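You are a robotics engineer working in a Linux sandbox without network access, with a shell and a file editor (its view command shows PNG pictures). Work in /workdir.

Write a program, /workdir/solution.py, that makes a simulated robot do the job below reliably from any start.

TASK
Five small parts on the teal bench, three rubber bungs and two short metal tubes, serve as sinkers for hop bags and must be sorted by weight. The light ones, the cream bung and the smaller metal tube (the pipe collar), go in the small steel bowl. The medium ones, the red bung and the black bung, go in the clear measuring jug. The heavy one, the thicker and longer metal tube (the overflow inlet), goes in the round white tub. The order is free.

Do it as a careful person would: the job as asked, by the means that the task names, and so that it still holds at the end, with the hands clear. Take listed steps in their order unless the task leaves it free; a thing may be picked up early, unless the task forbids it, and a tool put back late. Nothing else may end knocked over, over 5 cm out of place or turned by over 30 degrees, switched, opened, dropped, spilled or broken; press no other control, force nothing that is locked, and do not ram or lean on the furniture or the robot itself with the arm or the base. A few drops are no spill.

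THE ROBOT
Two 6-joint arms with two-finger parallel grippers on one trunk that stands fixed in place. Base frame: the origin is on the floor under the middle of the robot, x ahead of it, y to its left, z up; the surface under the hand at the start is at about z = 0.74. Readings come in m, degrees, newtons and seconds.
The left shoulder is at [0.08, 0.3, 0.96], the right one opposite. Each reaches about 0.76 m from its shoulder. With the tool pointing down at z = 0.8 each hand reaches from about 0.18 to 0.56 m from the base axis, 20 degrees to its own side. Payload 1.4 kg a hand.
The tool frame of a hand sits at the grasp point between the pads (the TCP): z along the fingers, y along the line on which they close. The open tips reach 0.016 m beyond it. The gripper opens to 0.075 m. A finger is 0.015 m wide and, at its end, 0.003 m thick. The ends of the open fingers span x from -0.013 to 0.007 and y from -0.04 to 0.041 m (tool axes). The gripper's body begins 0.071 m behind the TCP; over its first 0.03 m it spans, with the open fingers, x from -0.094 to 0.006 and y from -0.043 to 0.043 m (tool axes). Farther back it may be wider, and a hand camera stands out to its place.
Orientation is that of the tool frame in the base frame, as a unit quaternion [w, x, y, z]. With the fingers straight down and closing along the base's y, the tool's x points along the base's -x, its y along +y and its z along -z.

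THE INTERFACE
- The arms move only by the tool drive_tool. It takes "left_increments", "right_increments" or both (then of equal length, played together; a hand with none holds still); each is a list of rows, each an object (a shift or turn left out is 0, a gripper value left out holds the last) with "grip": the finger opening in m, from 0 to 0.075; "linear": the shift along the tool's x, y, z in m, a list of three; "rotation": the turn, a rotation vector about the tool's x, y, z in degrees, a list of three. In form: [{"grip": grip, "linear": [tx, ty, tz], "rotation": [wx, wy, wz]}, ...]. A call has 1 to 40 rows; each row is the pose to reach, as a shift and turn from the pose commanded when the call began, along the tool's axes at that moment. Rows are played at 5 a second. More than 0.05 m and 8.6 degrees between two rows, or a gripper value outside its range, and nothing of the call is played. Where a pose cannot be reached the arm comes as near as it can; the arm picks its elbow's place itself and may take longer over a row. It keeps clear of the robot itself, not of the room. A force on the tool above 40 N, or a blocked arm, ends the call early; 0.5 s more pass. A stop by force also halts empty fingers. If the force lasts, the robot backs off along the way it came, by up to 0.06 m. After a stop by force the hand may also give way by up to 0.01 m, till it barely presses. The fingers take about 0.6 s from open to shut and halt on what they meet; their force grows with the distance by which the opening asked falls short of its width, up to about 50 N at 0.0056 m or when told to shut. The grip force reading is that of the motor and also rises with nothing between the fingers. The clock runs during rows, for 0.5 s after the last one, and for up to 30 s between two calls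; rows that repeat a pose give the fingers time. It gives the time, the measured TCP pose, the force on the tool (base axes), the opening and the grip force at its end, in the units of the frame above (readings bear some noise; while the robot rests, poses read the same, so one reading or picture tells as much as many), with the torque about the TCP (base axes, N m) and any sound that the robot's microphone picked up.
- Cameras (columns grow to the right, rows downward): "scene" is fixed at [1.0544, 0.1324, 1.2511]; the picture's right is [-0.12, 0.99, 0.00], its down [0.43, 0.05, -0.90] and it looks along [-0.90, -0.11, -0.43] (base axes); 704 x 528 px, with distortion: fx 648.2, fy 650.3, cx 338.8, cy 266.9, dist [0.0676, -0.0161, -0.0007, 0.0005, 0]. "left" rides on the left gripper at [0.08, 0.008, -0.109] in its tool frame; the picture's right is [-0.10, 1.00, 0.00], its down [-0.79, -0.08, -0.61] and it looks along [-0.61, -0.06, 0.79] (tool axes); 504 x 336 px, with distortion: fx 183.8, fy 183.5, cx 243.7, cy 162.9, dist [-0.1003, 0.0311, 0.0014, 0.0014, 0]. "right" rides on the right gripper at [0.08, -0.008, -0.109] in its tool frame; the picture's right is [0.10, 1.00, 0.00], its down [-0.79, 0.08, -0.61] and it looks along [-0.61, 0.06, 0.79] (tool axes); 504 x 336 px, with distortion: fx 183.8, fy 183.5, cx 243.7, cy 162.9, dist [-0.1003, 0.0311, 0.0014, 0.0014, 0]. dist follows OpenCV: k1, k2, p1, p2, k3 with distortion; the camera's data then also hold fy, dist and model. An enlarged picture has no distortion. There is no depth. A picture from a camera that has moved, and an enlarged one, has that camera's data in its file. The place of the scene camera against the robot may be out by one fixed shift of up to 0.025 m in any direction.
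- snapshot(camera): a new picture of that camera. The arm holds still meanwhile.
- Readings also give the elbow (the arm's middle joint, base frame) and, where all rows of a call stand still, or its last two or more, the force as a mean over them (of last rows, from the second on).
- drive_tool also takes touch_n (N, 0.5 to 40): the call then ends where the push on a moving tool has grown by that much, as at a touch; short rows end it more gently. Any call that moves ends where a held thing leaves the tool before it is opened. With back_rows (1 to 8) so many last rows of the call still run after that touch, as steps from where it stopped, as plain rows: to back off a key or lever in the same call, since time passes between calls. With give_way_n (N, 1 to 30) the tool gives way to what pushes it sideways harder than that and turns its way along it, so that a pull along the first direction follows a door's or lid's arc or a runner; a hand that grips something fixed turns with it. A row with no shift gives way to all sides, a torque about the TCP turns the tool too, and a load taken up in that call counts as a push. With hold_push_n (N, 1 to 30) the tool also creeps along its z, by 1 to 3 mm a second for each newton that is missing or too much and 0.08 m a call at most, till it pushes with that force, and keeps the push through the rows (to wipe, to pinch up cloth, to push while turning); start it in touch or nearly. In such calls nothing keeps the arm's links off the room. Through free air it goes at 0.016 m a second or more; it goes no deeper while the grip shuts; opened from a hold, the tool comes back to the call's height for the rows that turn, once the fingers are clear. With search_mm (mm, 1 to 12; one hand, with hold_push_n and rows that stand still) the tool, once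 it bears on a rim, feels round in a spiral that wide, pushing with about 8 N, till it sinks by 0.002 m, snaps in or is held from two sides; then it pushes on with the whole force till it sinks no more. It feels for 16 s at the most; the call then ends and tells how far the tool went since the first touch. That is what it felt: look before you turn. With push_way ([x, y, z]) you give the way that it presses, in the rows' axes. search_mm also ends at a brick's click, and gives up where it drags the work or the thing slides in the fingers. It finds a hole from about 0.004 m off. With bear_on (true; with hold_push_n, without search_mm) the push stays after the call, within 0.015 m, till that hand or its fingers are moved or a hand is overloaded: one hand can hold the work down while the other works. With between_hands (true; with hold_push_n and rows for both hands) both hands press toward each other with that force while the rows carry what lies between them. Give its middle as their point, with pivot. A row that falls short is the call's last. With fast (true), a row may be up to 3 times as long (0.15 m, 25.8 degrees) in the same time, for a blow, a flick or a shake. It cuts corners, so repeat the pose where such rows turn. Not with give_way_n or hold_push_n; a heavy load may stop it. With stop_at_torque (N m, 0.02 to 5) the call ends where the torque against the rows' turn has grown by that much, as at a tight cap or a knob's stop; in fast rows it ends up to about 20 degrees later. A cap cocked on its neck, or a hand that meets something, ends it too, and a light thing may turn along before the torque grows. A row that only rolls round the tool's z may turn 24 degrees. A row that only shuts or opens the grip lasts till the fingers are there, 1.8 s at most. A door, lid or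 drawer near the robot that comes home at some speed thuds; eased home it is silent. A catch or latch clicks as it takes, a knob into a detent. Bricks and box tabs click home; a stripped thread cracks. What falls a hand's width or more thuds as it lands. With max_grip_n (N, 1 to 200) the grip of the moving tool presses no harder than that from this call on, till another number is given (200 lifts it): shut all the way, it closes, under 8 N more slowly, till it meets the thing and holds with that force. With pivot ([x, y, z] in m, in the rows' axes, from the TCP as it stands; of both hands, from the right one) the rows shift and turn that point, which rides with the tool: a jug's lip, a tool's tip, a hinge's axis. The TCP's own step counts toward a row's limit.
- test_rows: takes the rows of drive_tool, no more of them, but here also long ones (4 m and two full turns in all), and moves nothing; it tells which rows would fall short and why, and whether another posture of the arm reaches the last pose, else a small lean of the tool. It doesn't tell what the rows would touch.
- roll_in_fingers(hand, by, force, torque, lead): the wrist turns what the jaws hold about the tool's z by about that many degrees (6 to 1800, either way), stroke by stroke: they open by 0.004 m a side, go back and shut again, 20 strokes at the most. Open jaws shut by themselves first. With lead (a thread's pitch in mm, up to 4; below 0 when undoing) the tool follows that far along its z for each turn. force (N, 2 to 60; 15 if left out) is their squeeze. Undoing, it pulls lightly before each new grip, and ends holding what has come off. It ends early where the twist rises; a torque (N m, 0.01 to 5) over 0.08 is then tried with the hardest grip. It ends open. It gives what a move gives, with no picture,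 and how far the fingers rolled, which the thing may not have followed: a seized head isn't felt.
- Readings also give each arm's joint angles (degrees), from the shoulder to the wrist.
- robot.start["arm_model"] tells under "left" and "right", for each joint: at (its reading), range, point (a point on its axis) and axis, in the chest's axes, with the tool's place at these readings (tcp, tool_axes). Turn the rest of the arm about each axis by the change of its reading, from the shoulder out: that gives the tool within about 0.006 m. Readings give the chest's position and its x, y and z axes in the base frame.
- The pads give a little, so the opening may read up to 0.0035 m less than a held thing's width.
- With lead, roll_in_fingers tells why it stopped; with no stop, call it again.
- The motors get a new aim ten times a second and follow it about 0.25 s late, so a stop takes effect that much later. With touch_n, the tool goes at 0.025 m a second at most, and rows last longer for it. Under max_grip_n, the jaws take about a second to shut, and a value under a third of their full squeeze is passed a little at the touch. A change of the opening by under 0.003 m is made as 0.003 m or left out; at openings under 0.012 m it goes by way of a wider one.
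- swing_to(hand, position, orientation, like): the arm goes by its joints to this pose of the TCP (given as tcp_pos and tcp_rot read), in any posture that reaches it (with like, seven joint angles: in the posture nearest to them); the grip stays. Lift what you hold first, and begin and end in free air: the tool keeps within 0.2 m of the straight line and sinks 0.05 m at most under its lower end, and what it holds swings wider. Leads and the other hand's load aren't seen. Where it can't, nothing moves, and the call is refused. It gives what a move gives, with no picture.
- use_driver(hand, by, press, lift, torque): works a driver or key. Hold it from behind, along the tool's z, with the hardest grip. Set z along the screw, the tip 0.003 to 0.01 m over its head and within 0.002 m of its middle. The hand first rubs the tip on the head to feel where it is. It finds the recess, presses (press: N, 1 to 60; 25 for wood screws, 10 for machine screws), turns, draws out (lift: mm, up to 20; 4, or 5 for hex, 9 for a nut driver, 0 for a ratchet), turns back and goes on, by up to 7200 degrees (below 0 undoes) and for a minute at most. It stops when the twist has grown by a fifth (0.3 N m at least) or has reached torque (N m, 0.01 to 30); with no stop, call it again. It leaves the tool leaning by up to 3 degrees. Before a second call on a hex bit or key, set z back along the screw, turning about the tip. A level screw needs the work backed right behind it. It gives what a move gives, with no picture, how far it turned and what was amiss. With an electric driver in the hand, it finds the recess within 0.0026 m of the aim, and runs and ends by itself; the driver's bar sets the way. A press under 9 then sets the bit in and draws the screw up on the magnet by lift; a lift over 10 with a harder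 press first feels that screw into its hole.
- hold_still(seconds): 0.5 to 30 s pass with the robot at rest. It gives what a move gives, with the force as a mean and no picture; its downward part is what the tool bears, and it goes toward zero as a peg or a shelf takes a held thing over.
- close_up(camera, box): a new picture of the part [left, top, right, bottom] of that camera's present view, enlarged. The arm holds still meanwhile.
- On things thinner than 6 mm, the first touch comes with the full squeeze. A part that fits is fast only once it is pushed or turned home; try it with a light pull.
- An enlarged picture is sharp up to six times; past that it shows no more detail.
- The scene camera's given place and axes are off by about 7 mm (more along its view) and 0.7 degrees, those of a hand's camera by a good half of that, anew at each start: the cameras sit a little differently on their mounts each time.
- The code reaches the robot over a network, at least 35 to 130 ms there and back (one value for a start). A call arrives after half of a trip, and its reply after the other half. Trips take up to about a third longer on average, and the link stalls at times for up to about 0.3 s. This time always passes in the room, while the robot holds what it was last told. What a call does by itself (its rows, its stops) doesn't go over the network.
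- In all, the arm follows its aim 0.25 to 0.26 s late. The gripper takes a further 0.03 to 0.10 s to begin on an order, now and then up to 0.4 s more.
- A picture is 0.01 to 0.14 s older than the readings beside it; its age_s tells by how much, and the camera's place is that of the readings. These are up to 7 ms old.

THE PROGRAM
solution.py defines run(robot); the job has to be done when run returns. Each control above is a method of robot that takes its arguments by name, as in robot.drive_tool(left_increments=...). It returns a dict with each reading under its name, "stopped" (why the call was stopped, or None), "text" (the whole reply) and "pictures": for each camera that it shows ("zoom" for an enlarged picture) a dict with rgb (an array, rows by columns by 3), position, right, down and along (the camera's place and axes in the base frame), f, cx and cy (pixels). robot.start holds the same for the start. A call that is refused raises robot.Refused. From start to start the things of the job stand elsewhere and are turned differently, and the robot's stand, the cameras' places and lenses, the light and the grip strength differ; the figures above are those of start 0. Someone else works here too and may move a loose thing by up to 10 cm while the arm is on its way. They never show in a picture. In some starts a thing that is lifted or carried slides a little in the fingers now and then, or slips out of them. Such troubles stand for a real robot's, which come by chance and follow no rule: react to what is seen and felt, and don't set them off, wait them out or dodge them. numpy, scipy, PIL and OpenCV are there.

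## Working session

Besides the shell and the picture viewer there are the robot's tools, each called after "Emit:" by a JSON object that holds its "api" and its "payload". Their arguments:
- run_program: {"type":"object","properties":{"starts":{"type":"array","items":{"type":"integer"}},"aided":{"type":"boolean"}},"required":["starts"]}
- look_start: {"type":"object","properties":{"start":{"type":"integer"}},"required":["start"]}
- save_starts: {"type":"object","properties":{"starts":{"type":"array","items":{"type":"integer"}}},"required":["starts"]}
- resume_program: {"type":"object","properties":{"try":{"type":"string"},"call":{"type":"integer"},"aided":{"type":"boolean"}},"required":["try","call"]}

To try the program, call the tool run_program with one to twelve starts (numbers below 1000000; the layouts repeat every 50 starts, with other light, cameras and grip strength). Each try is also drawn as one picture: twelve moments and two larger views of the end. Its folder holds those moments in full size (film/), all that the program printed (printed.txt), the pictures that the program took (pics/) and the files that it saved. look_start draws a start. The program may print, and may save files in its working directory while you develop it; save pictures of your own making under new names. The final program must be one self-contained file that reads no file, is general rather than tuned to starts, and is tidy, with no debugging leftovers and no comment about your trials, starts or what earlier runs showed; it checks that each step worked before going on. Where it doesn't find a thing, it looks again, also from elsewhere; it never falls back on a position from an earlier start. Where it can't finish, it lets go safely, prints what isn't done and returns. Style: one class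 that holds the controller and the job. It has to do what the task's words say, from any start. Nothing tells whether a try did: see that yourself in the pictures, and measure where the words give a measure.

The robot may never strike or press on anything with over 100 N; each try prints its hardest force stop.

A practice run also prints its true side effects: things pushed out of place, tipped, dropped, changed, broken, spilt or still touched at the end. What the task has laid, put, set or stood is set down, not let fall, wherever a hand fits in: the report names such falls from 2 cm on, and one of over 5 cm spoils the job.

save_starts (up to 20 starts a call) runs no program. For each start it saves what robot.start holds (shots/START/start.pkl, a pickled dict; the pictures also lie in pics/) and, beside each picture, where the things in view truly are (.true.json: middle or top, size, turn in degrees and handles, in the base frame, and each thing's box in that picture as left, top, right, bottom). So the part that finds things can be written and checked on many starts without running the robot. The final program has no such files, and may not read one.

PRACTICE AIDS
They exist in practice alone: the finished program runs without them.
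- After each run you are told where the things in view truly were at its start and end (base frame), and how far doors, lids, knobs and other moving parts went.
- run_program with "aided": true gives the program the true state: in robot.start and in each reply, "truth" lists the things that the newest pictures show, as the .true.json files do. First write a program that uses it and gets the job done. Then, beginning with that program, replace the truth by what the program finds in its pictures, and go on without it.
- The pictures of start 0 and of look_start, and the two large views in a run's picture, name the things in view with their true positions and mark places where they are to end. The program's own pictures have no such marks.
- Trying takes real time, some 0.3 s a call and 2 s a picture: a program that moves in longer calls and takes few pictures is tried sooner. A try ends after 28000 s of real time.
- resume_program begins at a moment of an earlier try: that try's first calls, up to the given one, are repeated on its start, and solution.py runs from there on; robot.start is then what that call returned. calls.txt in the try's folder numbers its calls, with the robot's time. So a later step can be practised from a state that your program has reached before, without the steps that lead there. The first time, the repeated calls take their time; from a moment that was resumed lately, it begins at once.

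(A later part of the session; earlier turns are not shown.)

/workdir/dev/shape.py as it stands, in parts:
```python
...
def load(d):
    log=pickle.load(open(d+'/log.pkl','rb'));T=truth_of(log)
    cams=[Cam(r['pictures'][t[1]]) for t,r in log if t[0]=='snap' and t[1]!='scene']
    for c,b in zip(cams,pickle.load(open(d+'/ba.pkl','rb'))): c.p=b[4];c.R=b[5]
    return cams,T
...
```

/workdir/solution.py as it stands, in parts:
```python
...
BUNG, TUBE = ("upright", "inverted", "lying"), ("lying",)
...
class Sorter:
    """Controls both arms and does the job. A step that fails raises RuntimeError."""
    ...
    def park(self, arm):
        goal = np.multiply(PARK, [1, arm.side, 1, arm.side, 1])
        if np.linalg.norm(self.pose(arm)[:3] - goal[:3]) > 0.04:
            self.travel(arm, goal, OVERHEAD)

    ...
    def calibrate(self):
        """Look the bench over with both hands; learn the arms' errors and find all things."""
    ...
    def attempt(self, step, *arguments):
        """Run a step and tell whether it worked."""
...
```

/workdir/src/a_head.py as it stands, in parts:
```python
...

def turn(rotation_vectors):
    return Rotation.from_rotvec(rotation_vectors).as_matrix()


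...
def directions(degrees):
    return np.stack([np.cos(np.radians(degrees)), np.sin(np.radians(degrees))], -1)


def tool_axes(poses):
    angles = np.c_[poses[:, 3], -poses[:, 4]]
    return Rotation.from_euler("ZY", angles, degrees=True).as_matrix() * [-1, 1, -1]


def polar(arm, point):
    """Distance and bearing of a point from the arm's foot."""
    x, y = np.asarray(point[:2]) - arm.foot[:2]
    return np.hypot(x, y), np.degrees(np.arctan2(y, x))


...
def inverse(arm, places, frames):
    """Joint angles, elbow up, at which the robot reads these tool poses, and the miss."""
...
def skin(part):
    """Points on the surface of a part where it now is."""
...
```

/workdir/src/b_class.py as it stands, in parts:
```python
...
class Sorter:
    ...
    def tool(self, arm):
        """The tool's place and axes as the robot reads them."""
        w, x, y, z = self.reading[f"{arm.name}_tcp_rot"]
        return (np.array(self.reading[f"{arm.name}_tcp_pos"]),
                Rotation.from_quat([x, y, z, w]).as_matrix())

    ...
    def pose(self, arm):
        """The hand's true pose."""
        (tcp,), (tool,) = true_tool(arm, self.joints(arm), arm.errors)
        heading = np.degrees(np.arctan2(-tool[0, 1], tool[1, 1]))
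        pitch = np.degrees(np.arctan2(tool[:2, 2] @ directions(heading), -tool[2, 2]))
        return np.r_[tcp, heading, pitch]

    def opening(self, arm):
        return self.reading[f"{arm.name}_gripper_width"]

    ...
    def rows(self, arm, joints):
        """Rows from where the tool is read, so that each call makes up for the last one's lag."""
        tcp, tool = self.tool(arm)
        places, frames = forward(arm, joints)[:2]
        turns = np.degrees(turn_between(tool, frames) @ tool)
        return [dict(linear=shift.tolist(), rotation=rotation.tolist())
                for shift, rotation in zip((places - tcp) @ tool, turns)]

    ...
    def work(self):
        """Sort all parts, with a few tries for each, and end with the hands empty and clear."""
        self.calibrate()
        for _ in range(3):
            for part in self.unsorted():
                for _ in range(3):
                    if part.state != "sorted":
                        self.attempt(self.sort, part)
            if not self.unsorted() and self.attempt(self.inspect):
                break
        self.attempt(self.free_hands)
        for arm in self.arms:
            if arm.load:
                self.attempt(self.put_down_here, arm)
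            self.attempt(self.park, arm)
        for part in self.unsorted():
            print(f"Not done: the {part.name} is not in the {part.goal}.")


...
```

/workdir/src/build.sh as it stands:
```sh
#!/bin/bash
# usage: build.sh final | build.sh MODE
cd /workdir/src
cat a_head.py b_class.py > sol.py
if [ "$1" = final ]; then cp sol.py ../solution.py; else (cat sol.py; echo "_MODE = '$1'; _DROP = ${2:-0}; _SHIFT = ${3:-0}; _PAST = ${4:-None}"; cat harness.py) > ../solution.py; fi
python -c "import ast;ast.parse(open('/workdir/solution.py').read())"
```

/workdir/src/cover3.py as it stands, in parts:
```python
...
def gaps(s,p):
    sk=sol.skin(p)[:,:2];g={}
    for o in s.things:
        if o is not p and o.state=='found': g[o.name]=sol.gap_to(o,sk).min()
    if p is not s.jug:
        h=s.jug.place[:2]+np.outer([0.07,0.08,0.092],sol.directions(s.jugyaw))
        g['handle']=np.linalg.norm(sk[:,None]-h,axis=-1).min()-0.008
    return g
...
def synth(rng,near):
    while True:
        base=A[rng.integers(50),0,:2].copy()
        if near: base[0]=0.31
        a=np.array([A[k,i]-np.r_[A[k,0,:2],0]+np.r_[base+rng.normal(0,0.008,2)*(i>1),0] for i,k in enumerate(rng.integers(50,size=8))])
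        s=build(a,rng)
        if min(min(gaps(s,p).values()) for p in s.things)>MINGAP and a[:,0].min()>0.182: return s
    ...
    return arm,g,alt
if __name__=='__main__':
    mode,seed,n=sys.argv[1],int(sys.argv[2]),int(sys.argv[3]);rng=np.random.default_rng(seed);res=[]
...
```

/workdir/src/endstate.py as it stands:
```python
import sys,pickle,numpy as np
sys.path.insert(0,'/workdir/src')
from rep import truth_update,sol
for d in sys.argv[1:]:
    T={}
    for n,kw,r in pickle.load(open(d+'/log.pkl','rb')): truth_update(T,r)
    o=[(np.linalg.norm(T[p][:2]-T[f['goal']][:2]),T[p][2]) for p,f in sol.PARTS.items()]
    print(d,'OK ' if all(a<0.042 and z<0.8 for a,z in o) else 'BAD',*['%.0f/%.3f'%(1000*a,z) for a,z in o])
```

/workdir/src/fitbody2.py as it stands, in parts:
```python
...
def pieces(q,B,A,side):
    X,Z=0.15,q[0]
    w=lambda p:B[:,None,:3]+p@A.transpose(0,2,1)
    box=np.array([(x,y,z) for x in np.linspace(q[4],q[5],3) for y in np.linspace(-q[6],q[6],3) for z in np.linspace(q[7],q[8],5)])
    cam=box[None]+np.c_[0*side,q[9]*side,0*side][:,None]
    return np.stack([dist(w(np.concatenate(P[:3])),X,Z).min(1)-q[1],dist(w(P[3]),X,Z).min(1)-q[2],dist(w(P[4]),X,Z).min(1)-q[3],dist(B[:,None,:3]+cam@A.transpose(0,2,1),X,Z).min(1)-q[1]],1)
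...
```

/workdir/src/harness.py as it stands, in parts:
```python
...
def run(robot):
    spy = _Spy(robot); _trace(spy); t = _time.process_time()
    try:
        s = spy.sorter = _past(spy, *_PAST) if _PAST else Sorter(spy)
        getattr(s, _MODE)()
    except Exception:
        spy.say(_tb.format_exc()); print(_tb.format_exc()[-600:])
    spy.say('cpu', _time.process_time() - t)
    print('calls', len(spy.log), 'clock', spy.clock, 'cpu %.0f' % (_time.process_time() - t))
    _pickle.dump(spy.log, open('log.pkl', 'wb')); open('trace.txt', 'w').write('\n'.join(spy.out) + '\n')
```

```bash
cd /workdir && export OMP_NUM_THREADS=1 OPENBLAS_NUM_THREADS=1 && python src/endstate.py runs/041_*; for d in runs/041_*; do echo "== $d"; awk '/=== overflow/{f=1} /=== black/{f=0} f' $d/trace.txt | grep -v test_rows | grep -v " look " | cut -c1-170;  awk '/=== overflow/{f=1} /=== black/{f=0} f' $d/trace.txt | grep -c test_rows; done
```

```text
runs/041_start146 OK  12/0.761 13/0.756 8/0.757 26/0.758 17/0.764
runs/041_start196 OK  17/0.761 18/0.756 4/0.757 18/0.758 23/0.786
runs/041_start46 OK  13/0.761 17/0.756 9/0.757 20/0.758 25/0.786
runs/041_start96 OK  13/0.761 21/0.756 3/0.757 22/0.758 16/0.765
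== runs/041_start146
[122 t= 163.1] choose_arm === overflow inlet [ 0.3  -0.19  0.23] lying right pitch 15 (0.6s)
[125 t= 168.4] grip 0.075 -> 0.0749 0.0N (0.0s)
[134 t= 172.6] plan_grasp [  0.295  -0.19    0.76  -14.937  15.   ] hover 0.820 open 0.062 cost 4.4 (0.2s)
[135 t= 175.6] grip 0.062 -> 0.0631 0.0N (0.0s)
[142 t= 178.0] plan_grasp [  0.295  -0.19    0.76  -15.202  15.   ] hover 0.820 open 0.062 cost 4.5 (0.2s)
[148 t= 185.2] descend off [-0.2 -0.4  0.5  0.   0.2] F [0.0, 0.5, 1.7] elbow 140.2 (0.0s)
[153 t= 185.2] plan_grasp [  0.295  -0.19    0.76  -15.217  15.   ] hover 0.820 open 0.062 cost 4.5 (0.2s)
[154 t= 188.9] grip 0.000 -> 0.0262 29.4N (0.0s)
[155 t= 190.7]       in hand overflow inlet [1. 1. 1.] w 0.0262 [0.295, -0.194, 0.803] 91
[158 t= 190.7] plan_release [ 0.429 -0.241  0.765 15.    15.   ] hover 0.880 open 0.035 cost 76.2 (0.2s)
[162 t= 196.1] plan_release [ 0.429 -0.242  0.765 15.    15.   ] hover 0.880 open 0.035 cost 76.3 (0.3s)
[173 t= 208.1] descend off [-0.  -0.  -0.4  0.   0.1] F [0.7, 0.0, 1.8] elbow 110.9 (0.1s)
[175 t= 208.1] plan_release [ 0.428 -0.242  0.765 15.    15.   ] hover 0.880 open 0.035 cost 76.3 (0.2s)
[176 t= 210.2] grip 0.000 -> 0.0262 29.6N (0.0s)
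[177 t= 211.6]       truth overflow inlet [0.434, -0.239, 0.759] -> [0.434, -0.239, 0.757] -75.0 90
[177 t= 211.6] grip 0.035 -> 0.0353 0.0N (0.0s)
[179 t= 213.6] search overflow inlet views 1 within 0.15 score 0.17 [ 0.474 -0.112 16.284] lying (0.1s)
11
== runs/041_start196
[125 t= 154.8] choose_arm === overflow inlet [ 0.299 -0.19   0.497] lying right pitch 15 (0.6s)
[128 t= 160.4] grip 0.075 -> 0.0749 0.0N (0.0s)
[137 t= 164.5] plan_grasp [  0.295  -0.19    0.76  -14.961  15.   ] hover 0.820 open 0.062 cost 4.4 (0.2s)
[138 t= 167.5] grip 0.062 -> 0.0616 0.1N (0.0s)
[145 t= 169.8] plan_grasp [  0.295  -0.19    0.76  -15.2    15.   ] hover 0.820 open 0.062 cost 4.5 (0.2s)
[151 t= 176.5] descend off [ 1.3 -0.1 -0.1  0.2  0.3] F [-0.2, 0.5, 1.0] elbow 140.1 (0.0s)
[156 t= 176.5] plan_grasp [  0.295  -0.19    0.76  -15.062  15.   ] hover 0.820 open 0.062 cost 4.5 (0.2s)
[157 t= 179.8]       truth overflow inlet [0.3, -0.19, 0.753] -> [0.302, -0.191, 0.753] -105.0 90
[157 t= 179.8] grip 0.000 -> 0.0263 27.6N (0.0s)
[158 t= 181.6]       in hand overflow inlet [-2.  1.  1.] w 0.0263 [0.295, -0.194, 0.801] 91
[161 t= 181.6] plan_release [ 0.439 -0.239  0.767 15.    15.   ] hover 0.882 open 0.035 cost 76.1 (0.2s)
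[165 t= 186.7] plan_release [ 0.439 -0.239  0.767 15.    15.   ] hover 0.882 open 0.035 cost 76.1 (0.3s)
[169 t= 191.3]       in hand overflow inlet [-2.  2.  3.] w 0.0263 [0.445, -0.235, 0.835] 90
[176 t= 198.0] descend off [-0.1  0.9  1.4  0.   0.2] F [-0.6, 0.5, 0.9] elbow 107.5 (0.1s)
[178 t= 198.0] plan_release [ 0.438 -0.24   0.767 15.    15.   ] hover 0.882 open 0.035 cost 76.2 (0.2s)
[179 t= 199.8] grip 0.000 -> 0.0263 27.3N (0.0s)
[180 t= 201.2]       truth overflow inlet [0.444, -0.236, 0.759] -> [0.445, -0.237, 0.757] -75.0 90
[180 t= 201.2] grip 0.035 -> 0.0353 0.0N (0.0s)
[182 t= 203.0] search overflow inlet views 1 within 0.15 score 0.05 [ 0.49  -0.326 -1.37 ] lying (0.1s)
11
== runs/041_start46
[124 t= 167.3] choose_arm === overflow inlet [ 0.3   -0.19   0.588] lying right pitch 15 (0.6s)
[127 t= 172.9] grip 0.075 -> 0.075 0.0N (0.0s)
[135 t= 177.2] plan_grasp [  0.296  -0.19    0.76  -14.409  15.   ] hover 0.820 open 0.062 cost 4.4 (0.2s)
[136 t= 180.3] grip 0.062 -> 0.0631 0.1N (0.0s)
[143 t= 182.7] plan_grasp [  0.296  -0.19    0.76  -14.812  15.   ] hover 0.820 open 0.062 cost 4.5 (0.2s)
[149 t= 190.2] descend off [-0.1 -0.2 -0.3 -0.  -0.1] F [0.6, -0.2, 1.8] elbow 139.8 (0.0s)
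[154 t= 190.2] plan_grasp [  0.296  -0.19    0.76  -14.914  15.   ] hover 0.820 open 0.062 cost 4.5 (0.2s)
[155 t= 193.8]       truth overflow inlet [0.3, -0.19, 0.753] -> [0.298, -0.192, 0.753] -106.0 90
[155 t= 193.8] grip 0.000 -> 0.0264 29.6N (0.0s)
[156 t= 195.6]       in hand overflow inlet [2. 0. 0.] w 0.0264 [0.292, -0.194, 0.803] 91
[159 t= 195.6] plan_release [ 0.43  -0.241  0.765 15.    15.   ] hover 0.880 open 0.035 cost 76.2 (0.2s)
[163 t= 201.0] plan_release [ 0.429 -0.241  0.765 15.    15.   ] hover 0.880 open 0.035 cost 76.2 (0.2s)
[174 t= 213.2] descend off [ 0.8  0.3 -0.1  0.1  0.3] F [1.1, -1.2, 0.1] elbow 110.6 (0.1s)
[176 t= 213.2] plan_release [ 0.429 -0.241  0.765 15.    15.   ] hover 0.880 open 0.035 cost 76.2 (0.3s)
[177 t= 215.3] grip 0.000 -> 0.0264 29.5N (0.0s)
[178 t= 216.7]       truth overflow inlet [0.434, -0.239, 0.759] -> [0.433, -0.239, 0.757] -76.0 90
[178 t= 216.7] grip 0.035 -> 0.0354 0.1N (0.0s)
[180 t= 218.8] search overflow inlet views 1 within 0.15 score 0.09 [ 0.446 -0.122 30.774] lying (0.1s)
10
== runs/041_start96
[124 t= 163.1] choose_arm === overflow inlet [ 0.3   -0.19   0.541] lying right pitch 15 (0.5s)
[127 t= 168.5] grip 0.075 -> 0.0749 0.2N (0.0s)
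[135 t= 172.6] plan_grasp [  0.295  -0.189   0.76  -14.673  15.   ] hover 0.820 open 0.062 cost 4.4 (0.2s)
[136 t= 175.4] grip 0.062 -> 0.063 0.0N (0.0s)
[143 t= 177.8] plan_grasp [  0.295  -0.189   0.76  -15.24   15.   ] hover 0.820 open 0.062 cost 4.5 (0.2s)
[149 t= 185.0] descend off [-0.6 -0.1 -0.3  0.1  0. ] F [1.2, -0.6, -0.3] elbow 140.1 (0.0s)
[154 t= 185.0] plan_grasp [  0.295  -0.189   0.76  -15.173  15.   ] hover 0.820 open 0.062 cost 4.5 (0.2s)
[155 t= 188.5]       truth overflow inlet [0.3, -0.19, 0.753] -> [0.298, -0.19, 0.753] -106.0 90
[155 t= 188.5] grip 0.000 -> 0.0264 29.9N (0.0s)
[156 t= 190.2]       in hand overflow inlet [4. 1. 0.] w 0.0264 [0.291, -0.193, 0.8] 91
[159 t= 190.2] plan_release [ 0.437 -0.238  0.767 15.    15.   ] hover 0.881 open 0.035 cost 76.1 (0.2s)
[163 t= 195.7] plan_release [ 0.437 -0.239  0.767 15.    15.   ] hover 0.881 open 0.035 cost 76.2 (0.2s)
[174 t= 207.5] descend off [-0.7 -0.1 -1.4 -0.1 -0.2] F [-4.2, -1.0, 0.9] elbow 108.3 (0.1s)
[176 t= 207.5] plan_release [ 0.436 -0.239  0.767 15.    15.   ] hover 0.881 open 0.035 cost 76.2 (0.2s)
[177 t= 209.4] grip 0.000 -> 0.0264 30.6N (0.0s)
[178 t= 210.9] grip 0.035 -> 0.0353 0.0N (0.0s)
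[180 t= 212.9] search overflow inlet views 1 within 0.15 score 0.08 [ 0.548 -0.309 31.368] lying (0.1s)
10
```

```bash
cd /workdir/src && export OMP_NUM_THREADS=1 OPENBLAS_NUM_THREADS=1 && cat moves.py | head -30; python moves.py 2>&1 | tail -30; cat > dry.py <<'E'
"""Dry run of the whole job on synthetic layouts: perfect sight and motion, modelled body check."""
from cover3 import *
from scipy.spatial.transform import Rotation as Ro
import io,contextlib
S=sol.Sorter
def play(self,arm,rows,**o):
    tcp,tool=self.tool(arm);r=self.reading=dict(self.reading);n=arm.name
    if 'linear' in rows[-1]:
        P=tcp+np.array([x['linear'] for x in rows])@tool.T;F=tool@sol.turn(np.radians([x['rotation'] for x in rows]))
        j,miss=sol.inverse(arm,P,F)
        if fb.pieces(Q,P,F,np.full(len(P),arm.side)).min()<-0.002: raise RuntimeError('BODY in a move')
        if miss.max()>0.002 or (j<arm.limits[:,0]-0.1).any() or (j>arm.limits[:,1]+0.1).any(): raise RuntimeError('REACH in a move')
        r[n+'_tcp_pos']=P[-1];r[n+'_tcp_rot']=np.roll(Ro.from_matrix(F[-1]).as_quat(),1)
    if 'grip' in rows[-1]:
        g=rows[-1]['grip']
        if g==0:
            p=min((p for p in self.parts if p.state in('found','held')),key=lambda p:-1 if p.state=='held' else np.linalg.norm(p.place[:2]-tcp[:2]));g=2*p.size[1]
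        r[n+'_gripper_width']=g
VIEW=NS(labels=np.full((9,9),sol.TEAL),place=np.array([0.4,0,2.]),axes=np.diag([1,-1,-1.]),distortion=[0]*5,focal=np.array([1,1.]),centre=np.array([4,4.]))
def look(self,arm):
    self.looks+=1
    for t in self.things:
        if t.state=='lost': t.state='found'
    if self.looks in self.when:
        c=[t for t in self.things if t.state=='found' and not any(p.state=='sorted' and p.goal==t.name for p in self.parts)]
        if c:
            t=c[self.rng.integers(len(c))];p0=t.place.copy()
            for _ in range(60):
                t.place=p0+np.r_[self.rng.uniform(0.04,0.1)*sol.directions(self.rng.uniform(0,360)),0]
                hd=t is not self.jug or all(gaps(self,o)['handle']>0.01 for o in self.things if o is not t and o.state=='found')
                if hd and min(gaps(self,t).values())>0.01 and sol.skin(t)[:,0].min()>max(0.168,self.x0-0.15) and t.place[0]<self.x0+0.25 and max(0.68-sol.polar(a,t.place)[0] for a in self.arms)>0:
                    self.note.append(f'moved {t.name} {p0[:2]}->{t.place[:2]}');break
            else: t.place=p0
    return VIEW
S.play=play;S.look=look;S.calibrate=lambda s:None;S.check_sorted=lambda *a:None;S.inspect=lambda s:None
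rel=S.plan_release
def release(self,arm,v,e=None):
    r=rel(self,arm,v,e)
    if r:
        low=(r.pose[:3]+arm.load.points@sol.tool_axes(r.pose[None])[0].T)[:,2].min()-sol.BENCH
        self.drop[arm.load.part.name]=round(1000*low)
    return r
S.plan_release=release
pd=S.put_down
def put_down(self,*a): self.note.append('relay');return pd(self,*a)
S.put_down=put_down
def one(mode,seed):
    rng=np.random.default_rng(seed);s=synth(rng,'near' in mode);s.rng=rng;s.looks=0;s.views=[VIEW];s.note=[];s.drop={};s.x0=s.parts[1].place[0]
    s.when=set(rng.integers(1,30,3)) if 'moved' in mode else set();s.robot.Refused=KeyError
    s.start={t.name:t.place[:2].round(3).tolist() for t in s.things}
    return s
if __name__=='__main__':
    mode=sys.argv[1]
    for seed in range(int(sys.argv[2]),int(sys.argv[3])):
        s=one(mode,seed);o=io.StringIO();t=time.process_time()
        with contextlib.redirect_stdout(o): s.work()
        txt=o.getvalue().strip().replace('\n',' | ')
        print(mode,seed,'FAIL' if 'Not done' in txt else 'SETBACK' if txt else 'ok',[s.drop.get(p.name) for p in s.parts],'looks',s.looks,'asked',s.asked,'cpu %.0f'%(time.process_time()-t),s.note,txt[:400],s.start if txt else '',flush=True)
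E
python dry.py moved 0 6
```

```text
import sys,re,numpy as np
L=open(sys.argv[1]+'/trace.txt').read().split('\n')
for k,l in enumerate(L):
    m=re.search(r'truth (.*?) (\[.*?\]) -> (\[.*?\])',l)
    if m:
        a,b=np.array(eval(m[2])),np.array(eval(m[3]));d=np.linalg.norm(a-b)
        rel=any('grip 0.0' in x and '0.000 ->' not in x and x[:5]==l[:5] for x in L[k:k+5])
        if (d>0.006 and not rel) or (rel and a[2]-b[2]>0.019 and 'red' not in m[1] and 'black' not in m[1]) or (d>0.003 and m[1] in('steel bowl','measuring jug','white tub')): print(l[:130])
    m=re.search(r'in hand (.*?) \[(.*?)\]',l)
    if m and np.linalg.norm([float(x) for x in m[2].split()])>6: print(l[:130])
    m=re.search(r'descend off \[(.*?)\]',l)
    if m and np.linalg.norm([float(x) for x in m[1].split()][:3])>3.5: print(l[:130])
Traceback (most recent call last):
  File "/workdir/src/moves.py", line 2, in <module>
    L=open(sys.argv[1]+'/trace.txt').read().split('\n')
           ~~~~~~~~^^^
IndexError: list index out of range
moved 0 ok [13, 15, 7, 108, 106] looks 50 asked 48 cpu 23 ['moved pipe collar [0.36 0.22]->[0.371 0.307]', 'moved black bung [ 0.343 -0.088]->[ 0.308 -0.064]', 'moved red bung [ 0.453 -0.052]->[ 0.414 -0.074]']  
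moved 1 ok [14, 15, 7, 98, 97] looks 50 asked 49 cpu 24 ['moved red bung [ 0.327 -0.043]->[ 0.384 -0.04 ]', 'moved pipe collar [0.41 0.27]->[0.395 0.193]', 'moved measuring jug [0.554 0.091]->[0.567 0.147]']  
moved 2 ok [14, 16, 7, 105, 106] looks 50 asked 49 cpu 20 ['moved red bung [ 0.29  -0.013]->[0.314 0.033]', 'moved black bung [0.376 0.021]->[0.422 0.026]', 'moved red bung [0.314 0.033]->[0.328 0.13 ]']  
moved 3 ok [14, 15, 7, 102, 100] looks 50 asked 49 cpu 24 ['moved black bung [0.377 0.009]->[0.402 0.081]', 'moved measuring jug [0.575 0.091]->[0.574 0.04 ]', 'moved white tub [ 0.536 -0.255]->[ 0.602 -0.29 ]']  
moved 4 ok [14, 16, 7, 113, 109] looks 54 asked 52 cpu 30 ['moved steel bowl [0.64  0.301]->[0.574 0.301]', 'moved pipe collar [0.41 0.22]->[0.49  0.164]', 'moved white tub [ 0.54  -0.229]->[ 0.56  -0.284]']  
moved 5 ok [14, 15, 7, 100, 96] looks 50 asked 49 cpu 22 ['moved black bung [0.212 0.056]->[0.255 0.057]', 'moved overflow inlet [ 0.3  -0.19]->[ 0.207 -0.179]', 'moved white tub [ 0.464 -0.215]->[ 0.431 -0.273]']  
```

```bash
cd /workdir/src && export OMP_NUM_THREADS=1 OPENBLAS_NUM_THREADS=1 && (nohup sh -c 'nice python dry.py nearmoved 100 150; nice python dry.py moved 6 70' > /tmp/dry1.txt 2>&1 &) ; cat > force.py <<'E'

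# ---- force odd tube grasps
_pg, _ch = Sorter.plan_grasp, Sorter.choose
_rng = np.random.default_rng()
def _plan(self, arm, part, *a, **k):
    self._part = part
    try: return _pg(self, arm, part, *a, **k)
    finally: self._part = None
def _choose(self, arm, poses, hovers, openings, costs, earlier, ask):
    p = getattr(self, '_part', None)
    if p is not None and p.postures is TUBE:
        if not hasattr(p, '_want'): p._want = (_rng.choice([-30, 30, 30, -30, 0]), _rng.choice([-0.2, 0.2])); print(p.name, p._want)
        skew = (poses[:, 3] - p.place[2] + 90) % 180 - 90
        slide = ((poses[:, :2] - p.place[:2]) @ directions((p.place[2] + 90) % 180 - 90) + 0.0045) / p.size[2]
        costs = costs + 20 * (np.abs(skew - p._want[0]) > 5) + 20 * (slide * p._want[1] < 0.02)
    return _ch(self, arm, poses, hovers, openings, costs, earlier, ask)
Sorter.plan_grasp, Sorter.choose = _plan, _choose
def _tubes(self):
    self.calibrate()
    for part in self.parts[:3]: self.attempt(self.sort, part)
    for arm in self.arms: self.park(arm)
Sorter.tubes = _tubes
E
./build.sh tubes 0 0; cat force.py >> ../solution.py
```

```text
(no output)
```

Emit:
{"api": "run_program", "payload": {"starts": [500,502,511,525,535,541], "aided": true}}

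```text
start 500: the program ran to its end; ended at 219 s after 188 calls; force stops 0; side effects: none; picture: runs/042_start500/film.png
truly, at the start (base frame, m): pipe collar middle [0.31, 0.27, 0.749], turned -90.0 degrees; weighing bowl middle [0.445, 0.331, 0.763], turned -166.0 degrees; rubber bung middle [0.327, 0.199, 0.754], turned 122.0 degrees; rubber bung middle [0.197, -0.086, 0.754], turned -31.0 degrees; measuring jug middle [0.523, 0.073, 0.812], turned 100.0 degrees; rubber bung middle [0.272, 0.108, 0.754], turned 48.0 degrees; overflow inlet middle [0.3, -0.14, 0.753], turned -90.0 degrees; grist tub middle [0.478, -0.131, 0.783], turned -169.0 degrees; yeast glass middle [0.595, -0.31, 0.79], turned -90.0 degrees; teaspoon middle [0.47, -0.47, 0.747], turned -85.0 degrees; lid middle [0.625, -0.11, 0.829], turned -83.0 degrees; hop jar middle [0.625, -0.11, 0.786], turned -83.0 degrees; grain scoop middle [0.665, 0.13, 0.761], turned -87.0 degrees; lid middle [0.55, -0.64, 0.859], turned -102.0 degrees; malt jar middle [0.55, -0.64, 0.801], turned -102.0 degrees; beer bottle middle [0.78, -0.38, 0.853], turned -67.0 degrees
truly, at the end (base frame, m): pipe collar middle [0.442, 0.353, 0.756], turned -83.0 degrees; weighing bowl middle [0.445, 0.331, 0.763], turned -166.0 degrees; rubber bung middle [0.445, 0.315, 0.761], turned 136.0 degrees; rubber bung middle [0.197, -0.086, 0.754], turned -31.0 degrees; measuring jug middle [0.523, 0.073, 0.812], turned 100.0 degrees; rubber bung middle [0.272, 0.108, 0.754], turned 48.0 degrees; overflow inlet middle [0.468, -0.135, 0.757], turned -75.0 degrees; grist tub middle [0.478, -0.131, 0.783], turned -169.0 degrees; teaspoon middle [0.47, -0.47, 0.747], turned -85.0 degrees; lid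 middle [0.55, -0.64, 0.859], turned -102.0 degrees; yeast glass middle [0.595, -0.31, 0.79], turned -90.0 degrees; malt jar middle [0.55, -0.64, 0.801], turned -102.0 degrees
truly, parts that move: kitchen scale tare button slides from 0 (shut) to 2 (open) mm: -0 at the start, -0 to -0 on the way, -0 at the end; capper bell slides from 0 (shut) to 32 (open) mm: 0 at the start, 0 to 0 on the way, 0 at the end; dial turns from 0 (shut) to 355 (open) degrees: 0 at the start, 0 to 0 on the way, 0 at the end
pipe collar (np.int64(30), np.float64(0.2))
overflow inlet (np.int64(-30), np.float64(0.2))
calls 189 clock 218.6 cpu 43

start 502: the program ran to its end; ended at 203 s after 170 calls; force stops 0; side effects: none; picture: runs/042_start502/film.png
truly, at the start (base frame, m): pipe collar middle [0.31, 0.22, 0.749], turned -90.0 degrees; weighing bowl middle [0.441, 0.352, 0.763], turned 132.0 degrees; rubber bung middle [0.385, 0.095, 0.754], turned 164.0 degrees; rubber bung middle [0.395, -0.13, 0.754], turned -79.0 degrees; measuring jug middle [0.474, -0.013, 0.812], turned 179.0 degrees; rubber bung middle [0.295, -0.078, 0.754], turned 74.0 degrees; overflow inlet middle [0.3, -0.19, 0.753], turned -90.0 degrees; grist tub middle [0.447, -0.301, 0.783], turned -4.0 degrees; yeast glass middle [0.595, -0.36, 0.79], turned -90.0 degrees; left bench drawer middle [0.35, 0.21, 0.628], slid to 0.0 (shut 0.0, open 0.34); hop jar middle [0.625, -0.16, 0.786], turned -83.0 degrees; teaspoon middle [0.47, -0.52, 0.747], turned -85.0 degrees; kitchen scale tare button middle [0.714, -0.175, 0.759], slid to -0.0 (shut 0.0, open 0.002); grain scoop middle [0.665, 0.08, 0.761], turned -87.0 degrees; crown cap middle [0.64, -0.55, 0.743], turned -90.0 degrees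; grain bowl middle [0.779, 0.351, 0.79], turned -75.0 degrees
truly, at the end (base frame, m): pipe collar middle [0.447, 0.335, 0.756], turned -75.0 degrees; weighing bowl middle [0.441, 0.352, 0.763], turned 132.0 degrees; rubber bung middle [0.435, 0.369, 0.761], turned -152.0 degrees; rubber bung middle [0.395, -0.13, 0.754], turned -79.0 degrees; measuring jug middle [0.474, -0.013, 0.812], turned 179.0 degrees; rubber bung middle [0.295, -0.078, 0.754], turned 74.0 degrees; overflow inlet middle [0.435, -0.303, 0.757], turned -90.0 degrees; grist tub middle [0.447, -0.301, 0.783], turned -4.0 degrees; teaspoon middle [0.47, -0.52, 0.747], turned -85.0 degrees; yeast glass middle [0.595, -0.36, 0.79], turned -90.0 degrees; lid middle [0.55, -0.69, 0.859], turned -102.0 degrees; left bench drawer middle [0.35, 0.21, 0.628], slid to 0.0 (shut 0.0, open 0.34); malt jar middle [0.55, -0.69, 0.801], turned -102.0 degrees; crown cap middle [0.64, -0.55, 0.743], turned -90.0 degrees
truly, parts that move: left bench drawer slides from 0 (shut) to 340 (open) mm: 0 at the start, 0 to 0 on the way, 0 at the end; kitchen scale tare button slides from 0 (shut) to 2 (open) mm: -0 at the start, -0 to -0 on the way, -0 at the end; dial turns from 0 (shut) to 355 (open) degrees: 0 at the start, 0 to 0 on the way, 0 at the end
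pipe collar (np.int64(-30), np.float64(-0.2))
overflow inlet (np.int64(30), np.float64(0.2))
calls 171 clock 202.9 cpu 38

start 511: the program ran to its end; ended at 209 s after 174 calls; force stops 0; side effects: none; picture: runs/042_start511/film.png
truly, at the start (base frame, m): pipe collar middle [0.31, 0.27, 0.749], turned -90.0 degrees; weighing bowl middle [0.462, 0.295, 0.763], turned 86.0 degrees; rubber bung middle [0.197, 0.155, 0.754], turned -176.0 degrees; rubber bung middle [0.221, -0.074, 0.754], turned 116.0 degrees; measuring jug middle [0.411, 0.107, 0.812], turned 56.0 degrees; rubber bung middle [0.254, 0.014, 0.754], turned -171.0 degrees; overflow inlet middle [0.3, -0.14, 0.753], turned -90.0 degrees; grist tub middle [0.488, -0.133, 0.783], turned 93.0 degrees; yeast glass middle [0.595, -0.31, 0.79], turned -90.0 degrees; teaspoon middle [0.47, -0.47, 0.747], turned -85.0 degrees; lid middle [0.625, -0.11, 0.829], turned -83.0 degrees; hop jar middle [0.625, -0.11, 0.786], turned -83.0 degrees; grain scoop middle [0.665, 0.13, 0.761], turned -87.0 degrees; lid middle [0.55, -0.64, 0.859], turned -102.0 degrees; malt jar middle [0.55, -0.64, 0.801], turned -102.0 degrees; kitchen scale tare button middle [0.714, -0.125, 0.759], slid to -0.0 (shut 0.0, open 0.002)
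truly, at the end (base frame, m): pipe collar middle [0.455, 0.308, 0.756], turned -86.0 degrees; weighing bowl middle [0.462, 0.295, 0.763], turned 86.0 degrees; rubber bung middle [0.464, 0.277, 0.761], turned 170.0 degrees; rubber bung middle [0.221, -0.074, 0.754], turned 116.0 degrees; measuring jug middle [0.411, 0.107, 0.812], turned 56.0 degrees; rubber bung middle [0.254, 0.014, 0.754], turned -171.0 degrees; grist tub middle [0.488, -0.133, 0.783], turned 93.0 degrees; teaspoon middle [0.47, -0.47, 0.747], turned -85.0 degrees; lid middle [0.55, -0.64, 0.859], turned -102.0 degrees; yeast glass middle [0.595, -0.31, 0.79], turned -90.0 degrees; malt jar middle [0.55, -0.64, 0.801], turned -102.0 degrees
truly, parts that move: kitchen scale tare button slides from 0 (shut) to 2 (open) mm: -0 at the start, -0 to -0 on the way, -0 at the end
pipe collar (np.int64(30), np.float64(-0.2))
overflow inlet (np.int64(30), np.float64(-0.2))
calls 175 clock 208.9 cpu 43

start 525: the program ran to its end; ended at 202 s after 170 calls; force stops 0; side effects: none; picture: runs/042_start525/film.png
truly, at the start (base frame, m): pipe collar middle [0.31, 0.22, 0.749], turned -90.0 degrees; weighing bowl middle [0.474, 0.161, 0.763], turned 92.0 degrees; rubber bung middle [0.3, 0.145, 0.754], turned -96.0 degrees; rubber bung middle [0.254, -0.053, 0.754], turned 145.0 degrees; measuring jug middle [0.496, 0.004, 0.812], turned -7.0 degrees; rubber bung middle [0.252, 0.048, 0.754], turned 77.0 degrees; overflow inlet middle [0.3, -0.19, 0.753], turned -90.0 degrees; grist tub middle [0.476, -0.185, 0.783], turned 16.0 degrees; yeast glass middle [0.595, -0.36, 0.79], turned -90.0 degrees; lid middle [0.625, -0.16, 0.829], turned -83.0 degrees; teaspoon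 middle [0.47, -0.52, 0.747], turned -85.0 degrees; hop jar middle [0.625, -0.16, 0.786], turned -83.0 degrees; kitchen scale tare button middle [0.714, -0.175, 0.759], slid to -0.0 (shut 0.0, open 0.002); crown cap middle [0.64, -0.55, 0.743], turned -90.0 degrees; grain scoop middle [0.665, 0.08, 0.761], turned -87.0 degrees; grain bowl middle [0.779, 0.351, 0.79], turned -75.0 degrees
truly, at the end (base frame, m): pipe collar middle [0.476, 0.178, 0.756], turned -119.0 degrees; weighing bowl middle [0.474, 0.161, 0.763], turned 92.0 degrees; rubber bung middle [0.468, 0.146, 0.761], turned -79.0 degrees; rubber bung middle [0.254, -0.053, 0.754], turned 145.0 degrees; measuring jug middle [0.496, 0.004, 0.812], turned -7.0 degrees; rubber bung middle [0.252, 0.048, 0.754], turned 77.0 degrees; overflow inlet middle [0.478, -0.186, 0.757], turned -74.0 degrees; grist tub middle [0.476, -0.185, 0.783], turned 16.0 degrees; teaspoon middle [0.47, -0.52, 0.747], turned -85.0 degrees; yeast glass middle [0.595, -0.36, 0.79], turned -90.0 degrees; lid middle [0.55, -0.69, 0.859], turned -102.0 degrees; malt jar middle [0.55, -0.69, 0.801], turned -102.0 degrees; crown cap middle [0.64, -0.55, 0.743], turned -90.0 degrees; lid middle [0.625, -0.16, 0.829], turned -83.0 degrees
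truly, parts that move: kitchen scale tare button slides from 0 (shut) to 2 (open) mm: -0 at the start, -0 to -0 on the way, -0 at the end; capper bell slides from 0 (shut) to 32 (open) mm: 0 at the start, 0 to 0 on the way, 0 at the end; dial turns from 0 (shut) to 355 (open) degrees: 0 at the start, 0 to 0 on the way, 0 at the end
pipe collar (np.int64(-30), np.float64(-0.2))
overflow inlet (np.int64(30), np.float64(-0.2))
calls 171 clock 201.5 cpu 39

start 535: the program ran to its end; ended at 214 s after 171 calls; force stops 0; side effects: none; picture: runs/042_start535/film.png
truly, at the start (base frame, m): pipe collar middle [0.31, 0.22, 0.749], turned -90.0 degrees; weighing bowl middle [0.465, 0.194, 0.763], turned 107.0 degrees; rubber bung middle [0.255, 0.063, 0.754], turned 68.0 degrees; rubber bung middle [0.394, -0.033, 0.754], turned -36.0 degrees; measuring jug middle [0.531, -0.017, 0.812], turned 85.0 degrees; rubber bung middle [0.281, -0.01, 0.754], turned -30.0 degrees; overflow inlet middle [0.3, -0.19, 0.753], turned -90.0 degrees; grist tub middle [0.462, -0.242, 0.783], turned 176.0 degrees; yeast glass middle [0.595, -0.36, 0.79], turned -90.0 degrees; left bench drawer middle [0.35, 0.21, 0.628], slid to 0.0 (shut 0.0, open 0.34); hop jar middle [0.625, -0.16, 0.786], turned -83.0 degrees; teaspoon middle [0.47, -0.52, 0.747], turned -85.0 degrees; kitchen scale tare button middle [0.714, -0.175, 0.759], slid to -0.0 (shut 0.0, open 0.002); grain scoop middle [0.665, 0.08, 0.761], turned -87.0 degrees; crown cap middle [0.64, -0.55, 0.743], turned -90.0 degrees; grain bowl middle [0.779, 0.351, 0.79], turned -75.0 degrees
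truly, at the end (base frame, m): pipe collar middle [0.474, 0.212, 0.756], turned -113.0 degrees; weighing bowl middle [0.465, 0.194, 0.763], turned 107.0 degrees; rubber bung middle [0.461, 0.179, 0.761], turned 113.0 degrees; rubber bung middle [0.394, -0.033, 0.754], turned -36.0 degrees; measuring jug middle [0.531, -0.017, 0.812], turned 85.0 degrees; rubber bung middle [0.281, -0.01, 0.754], turned -30.0 degrees; overflow inlet middle [0.456, -0.247, 0.757], turned -75.0 degrees; grist tub middle [0.462, -0.242, 0.783], turned 176.0 degrees; teaspoon middle [0.47, -0.52, 0.747], turned -85.0 degrees; yeast glass middle [0.595, -0.36, 0.79], turned -90.0 degrees; lid middle [0.55, -0.69, 0.859], turned -102.0 degrees; left bench drawer middle [0.35, 0.21, 0.628], slid to 0.0 (shut 0.0, open 0.34); malt jar middle [0.55, -0.69, 0.801], turned -102.0 degrees; crown cap middle [0.64, -0.55, 0.743], turned -90.0 degrees
truly, parts that move: left bench drawer slides from 0 (shut) to 340 (open) mm: 0 at the start, 0 to 0 on the way, 0 at the end; kitchen scale tare button slides from 0 (shut) to 2 (open) mm: -0 at the start, -0 to -0 on the way, -0 at the end; dial turns from 0 (shut) to 355 (open) degrees: 0 at the start, 0 to 0 on the way, 0 at the end
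pipe collar (np.int64(-30), np.float64(-0.2))
overflow inlet (np.int64(0), np.float64(0.2))
calls 172 clock 213.5 cpu 38

start 541: the program ran to its end; ended at 222 s after 175 calls; force stops 0; side effects: none; picture: runs/042_start541/film.png
truly, at the start (base frame, m): pipe collar middle [0.41, 0.27, 0.749], turned -90.0 degrees; weighing bowl middle [0.576, 0.416, 0.763], turned 102.0 degrees; rubber bung middle [0.413, 0.188, 0.754], turned 124.0 degrees; rubber bung middle [0.402, -0.003, 0.754], turned 159.0 degrees; measuring jug middle [0.573, 0.041, 0.812], turned -5.0 degrees; rubber bung middle [0.305, 0.023, 0.754], turned -173.0 degrees; overflow inlet middle [0.4, -0.14, 0.753], turned -90.0 degrees; grist tub middle [0.549, -0.194, 0.783], turned 86.0 degrees; teaspoon middle [0.57, -0.47, 0.747], turned -85.0 degrees; yeast glass middle [0.695, -0.31, 0.79], turned -90.0 degrees; lid middle [0.725, -0.11, 0.829], turned -83.0 degrees; hop jar middle [0.725, -0.11, 0.786], turned -83.0 degrees; crown cap middle [0.74, -0.5, 0.743], turned -90.0 degrees; lid middle [0.65, -0.64, 0.859], turned -102.0 degrees; malt jar middle [0.65, -0.64, 0.801], turned -102.0 degrees; grain scoop middle [0.765, 0.13, 0.761], turned -87.0 degrees
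truly, at the end (base frame, m): pipe collar middle [0.586, 0.398, 0.756], turned -60.0 degrees; weighing bowl middle [0.576, 0.416, 0.763], turned 102.0 degrees; rubber bung middle [0.571, 0.431, 0.761], turned 152.0 degrees; rubber bung middle [0.402, -0.003, 0.754], turned 159.0 degrees; measuring jug middle [0.573, 0.041, 0.812], turned -5.0 degrees; rubber bung middle [0.305, 0.023, 0.754], turned -173.0 degrees; overflow inlet middle [0.548, -0.195, 0.757], turned -75.0 degrees; grist tub middle [0.549, -0.194, 0.783], turned 86.0 degrees; teaspoon middle [0.57, -0.47, 0.747], turned -85.0 degrees; left bench drawer middle [0.45, 0.26, 0.628], slid to 0.0 (shut 0.0, open 0.34); right bench drawer middle [0.45, -0.64, 0.628], slid to 0.0 (shut 0.0, open 0.34); middle bench drawer middle [0.45, -0.19, 0.628], slid to 0.0 (shut 0.0, open 0.34); lid middle [0.65, -0.64, 0.859], turned -102.0 degrees
truly, parts that move: middle bench drawer slides from 0 (shut) to 340 (open) mm: 0 at the start, 0 to 0 on the way, 0 at the end; left bench drawer slides from 0 (shut) to 340 (open) mm: 0 at the start, 0 to 0 on the way, 0 at the end; right bench drawer slides from 0 (shut) to 340 (open) mm: 0 at the start, 0 to 0 on the way, 0 at the end; kitchen scale tare button slides from 0 (shut) to 2 (open) mm: -0 at the start, -0 to -0 on the way, -0 at the end
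pipe collar (np.int64(0), np.float64(-0.2))
overflow inlet (np.int64(30), np.float64(0.2))
calls 176 clock 222.0 cpu 38
```

```bash
cd /workdir && for d in runs/042_*; do echo "== $d"; awk '/=== pipe/{f=1} f' $d/trace.txt | grep -E "===|in hand|truth|grip 0.000|plan_grasp" | awk '!/plan_grasp/ || !(last ~ /plan_grasp/) {print} {last=$0}' | cut -c16-140; done; cat /tmp/dry1.txt | cut -c1-600 | grep -v " ok "; wc -l /tmp/dry1.txt
```

```text
== runs/042_start500
choose_arm === pipe collar [0.309 0.272 0.533] lying left pitch 15 (0.7s)
plan_grasp [ 0.313  0.269  0.76  30.292 15.   ] hover 0.811 open 0.063 cost 8.4 (0.2s)
      truth pipe collar [0.31, 0.27, 0.749] -> [0.311, 0.266, 0.749] -59.0 90
grip 0.000 -> 0.017 27.3N (0.0s)
      in hand pipe collar [ 2. -2.  0.] w 0.017 [0.305, 0.267, 0.783] 91
grip 0.000 -> 0.0168 29.8N (0.0s)
      truth pipe collar [0.442, 0.355, 0.766] -> [0.442, 0.353, 0.756] -83.0 90
choose_arm === overflow inlet [ 0.3   -0.141 -0.257] lying right pitch 15.0 (0.6s)
plan_grasp [  0.31   -0.139   0.76  -30.023  20.   ] hover 0.820 open 0.072 cost 9.6 (0.2s)
      truth overflow inlet [0.3, -0.14, 0.753] -> [0.296, -0.129, 0.753] -121.0 90
grip 0.000 -> 0.0264 29.3N (0.0s)
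      in hand overflow inlet [14.  1. -6.] w 0.0264 [0.292, -0.132, 0.789] 91
      in hand overflow inlet [14.  3. -3.] w 0.0262 [0.464, -0.133, 0.876] 88
grip 0.000 -> 0.0262 28.3N (0.0s)
== runs/042_start502
choose_arm === pipe collar [ 0.311  0.221 -0.326] lying left pitch 15 (0.7s)
plan_grasp [  0.296   0.224   0.76  -29.314  15.   ] hover 0.811 open 0.063 cost 8.1 (0.2s)
      truth pipe collar [0.31, 0.22, 0.749] -> [0.31, 0.216, 0.749] -119.0 90
grip 0.000 -> 0.0171 27.9N (0.0s)
      in hand pipe collar [-0. -1.  0.] w 0.0171 [0.304, 0.219, 0.784] 91
grip 0.000 -> 0.0167 28.2N (0.0s)
      truth pipe collar [0.447, 0.334, 0.764] -> [0.447, 0.335, 0.756] -75.0 90
choose_arm === overflow inlet [ 0.3   -0.192 -0.179] lying right pitch 15 (0.6s)
plan_grasp [ 0.311 -0.194  0.76  29.378 15.   ] hover 0.820 open 0.072 cost 8.1 (0.2s)
      truth overflow inlet [0.3, -0.19, 0.753] -> [0.304, -0.198, 0.753] -61.0 90
grip 0.000 -> 0.0266 28.2N (0.0s)
      in hand overflow inlet [1. 1. 0.] w 0.0266 [0.299, -0.2, 0.787] 91
grip 0.000 -> 0.0266 27.8N (0.0s)
      truth overflow inlet [0.435, -0.303, 0.76] -> [0.435, -0.303, 0.757] -90.0 90
== runs/042_start511
choose_arm === pipe collar [ 0.31   0.272 -0.259] lying left pitch 15 (0.6s)
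plan_grasp [ 0.296  0.269  0.76  30.946 15.   ] hover 0.811 open 0.063 cost 8.4 (0.2s)
      truth pipe collar [0.31, 0.27, 0.749] -> [0.311, 0.277, 0.749] -59.0 90
grip 0.000 -> 0.017 27.8N (0.0s)
      in hand pipe collar [-2. -0.  1.] w 0.017 [0.306, 0.277, 0.784] 91
grip 0.000 -> 0.017 27.4N (0.0s)
      truth pipe collar [0.453, 0.31, 0.764] -> [0.455, 0.308, 0.756] -86.0 90
choose_arm === overflow inlet [ 0.3   -0.141 -0.626] lying right pitch 15.0 (0.6s)
plan_grasp [ 0.282 -0.142  0.759 29.251  5.   ] hover 0.819 open 0.072 cost 8.4 (0.2s)
      truth overflow inlet [0.3, -0.14, 0.753] -> [0.298, -0.133, 0.753] -61.0 90
grip 0.000 -> 0.0265 27.6N (0.0s)
      in hand overflow inlet [-0.  0.  1.] w 0.0265 [0.293, -0.136, 0.786] 91
grip 0.000 -> 0.0265 27.6N (0.0s)
== runs/042_start525
choose_arm === pipe collar [ 0.312  0.22  -0.086] lying left pitch 15 (0.6s)
plan_grasp [  0.297   0.223   0.76  -29.998  15.   ] hover 0.811 open 0.063 cost 8.1 (0.2s)
      truth pipe collar [0.31, 0.22, 0.749] -> [0.315, 0.213, 0.749] -119.0 90
grip 0.000 -> 0.0168 31.2N (0.0s)
      in hand pipe collar [-6. -1.  2.] w 0.0168 [0.309, 0.214, 0.783] 91
grip 0.000 -> 0.0168 31.0N (0.0s)
      truth pipe collar [0.476, 0.178, 0.764] -> [0.476, 0.178, 0.756] -119.0 90
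choose_arm === overflow inlet [ 0.302 -0.191 -0.156] lying right pitch 15 (0.6s)
plan_grasp [ 0.283 -0.193  0.76  29.648 10.   ] hover 0.820 open 0.072 cost 8.2 (0.2s)
      truth overflow inlet [0.3, -0.19, 0.753] -> [0.297, -0.184, 0.753] -60.0 90
grip 0.000 -> 0.0264 30.3N (0.0s)
      in hand overflow inlet [ 1. -0.  0.] w 0.0264 [0.292, -0.187, 0.791] 92
grip 0.000 -> 0.0264 30.8N (0.0s)
      truth overflow inlet [0.478, -0.186, 0.76] -> [0.478, -0.186, 0.757] -74.0 90
== runs/042_start535
choose_arm === pipe collar [ 0.311  0.221 -0.324] lying left pitch 15 (0.5s)
plan_grasp [  0.296   0.224   0.76  -29.452  15.   ] hover 0.811 open 0.063 cost 8.1 (0.2s)
      truth pipe collar [0.31, 0.22, 0.749] -> [0.317, 0.213, 0.749] -117.0 90
grip 0.000 -> 0.0168 26.1N (0.0s)
      in hand pipe collar [-9. -1.  3.] w 0.0168 [0.312, 0.214, 0.784] 91
grip 0.000 -> 0.0168 26.2N (0.0s)
      truth pipe collar [0.48, 0.215, 0.77] -> [0.474, 0.212, 0.756] -113.0 90
choose_arm === overflow inlet [ 0.301 -0.192  0.138] lying right pitch 15 (0.6s)
plan_grasp [ 0.31  -0.192  0.76   0.028 20.   ] hover 0.820 open 0.052 cost 3.1 (0.2s)
      truth overflow inlet [0.3, -0.19, 0.753] -> [0.3, -0.192, 0.753] -90.0 90
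grip 0.000 -> 0.0264 27.7N (0.0s)
      in hand overflow inlet [ 1. -1. -0.] w 0.0264 [0.293, -0.195, 0.787] 91
      in hand overflow inlet [1. 2. 2.] w 0.0264 [0.456, -0.247, 0.847] 90
grip 0.000 -> 0.0264 27.4N (0.0s)
      truth overflow inlet [0.456, -0.248, 0.759] -> [0.456, -0.247, 0.757] -75.0 90
== runs/042_start541
choose_arm === pipe collar [0.411 0.272 0.43 ] lying left pitch 30.0 (0.6s)
plan_grasp [ 0.401  0.271  0.759  0.498 30.   ] hover 0.811 open 0.043 cost 0.1 (0.2s)
grip 0.000 -> 0.0168 26.8N (0.0s)
      in hand pipe collar [ 1. -2.  0.] w 0.0168 [0.405, 0.269, 0.78] 92
grip 0.000 -> 0.0168 26.7N (0.0s)
      truth pipe collar [0.585, 0.398, 0.765] -> [0.586, 0.398, 0.756] -60.0 90
choose_arm === overflow inlet [ 0.402 -0.14  -0.372] lying right pitch 25.0 (0.6s)
plan_grasp [ 0.41  -0.144  0.759 29.869 38.   ] hover 0.819 open 0.072 cost 9.2 (0.2s)
      truth overflow inlet [0.4, -0.14, 0.753] -> [0.4, -0.149, 0.753] -61.0 90
grip 0.000 -> 0.0264 25.7N (0.0s)
      in hand overflow inlet [ 6. -1. -4.] w 0.0264 [0.392, -0.153, 0.781] 92
      in hand overflow inlet [ 6.  2. -3.] w 0.0264 [0.549, -0.194, 0.841] 88
grip 0.000 -> 0.0264 25.9N (0.0s)
      truth overflow inlet [0.548, -0.195, 0.759] -> [0.548, -0.195, 0.757] -75.0 90
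8 /tmp/dry1.txt
```

```bash
sleep 570; grep -v " ok " /tmp/dry1.txt | cut -c1-900; wc -l /tmp/dry1.txt
```

```text
35 /tmp/dry1.txt
```

```bash
sleep 575; wc -l /tmp/dry1.txt
```

```text
60 /tmp/dry1.txt
```

```bash
sleep 575; wc -l /tmp/dry1.txt
```

```text
85 /tmp/dry1.txt
```

```bash
sleep 575; grep -v " ok " /tmp/dry1.txt | cut -c1-1000; wc -l /tmp/dry1.txt
```

```text
moved 50 FAIL [18, 12, 7, 100, None] looks 53 asked 36 cpu 21 ['moved steel bowl [0.508 0.239]->[0.521 0.278]', 'moved overflow inlet [ 0.4  -0.19]->[ 0.348 -0.138]', 'moved measuring jug [0.604 0.098]->[0.539 0.096]', 'relay', 'relay', 'relay', 'relay', 'relay', 'relay', 'relay', 'relay', 'relay', 'relay', 'relay', 'relay', 'relay', 'relay', 'relay', 'relay', 'relay', 'relay'] Setback: the left arm has no clear way. | Setback: the left hand finds no room. | Setback: the left hand finds no room. | Setback: the left hand finds no room. | Setback: the left hand finds no room. | Setback: the left hand finds no room. | Setback: the left hand finds no room. | Setback: the left hand finds no room. | Setback: the left hand finds no room. | Setback: the left hand finds no room.  {'white tub': [0.54, -0.249], 'steel bowl': [0.508, 0.239], 'measuring jug': [0.604, 0.098], 'black bung': [0.471, 0.014], 'red bung': [0.401, -0.057], 'cream bung': [0.414, 0.127], 'overflow inlet': [0.4, -0.19], 'pip
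112 /tmp/dry1.txt
```

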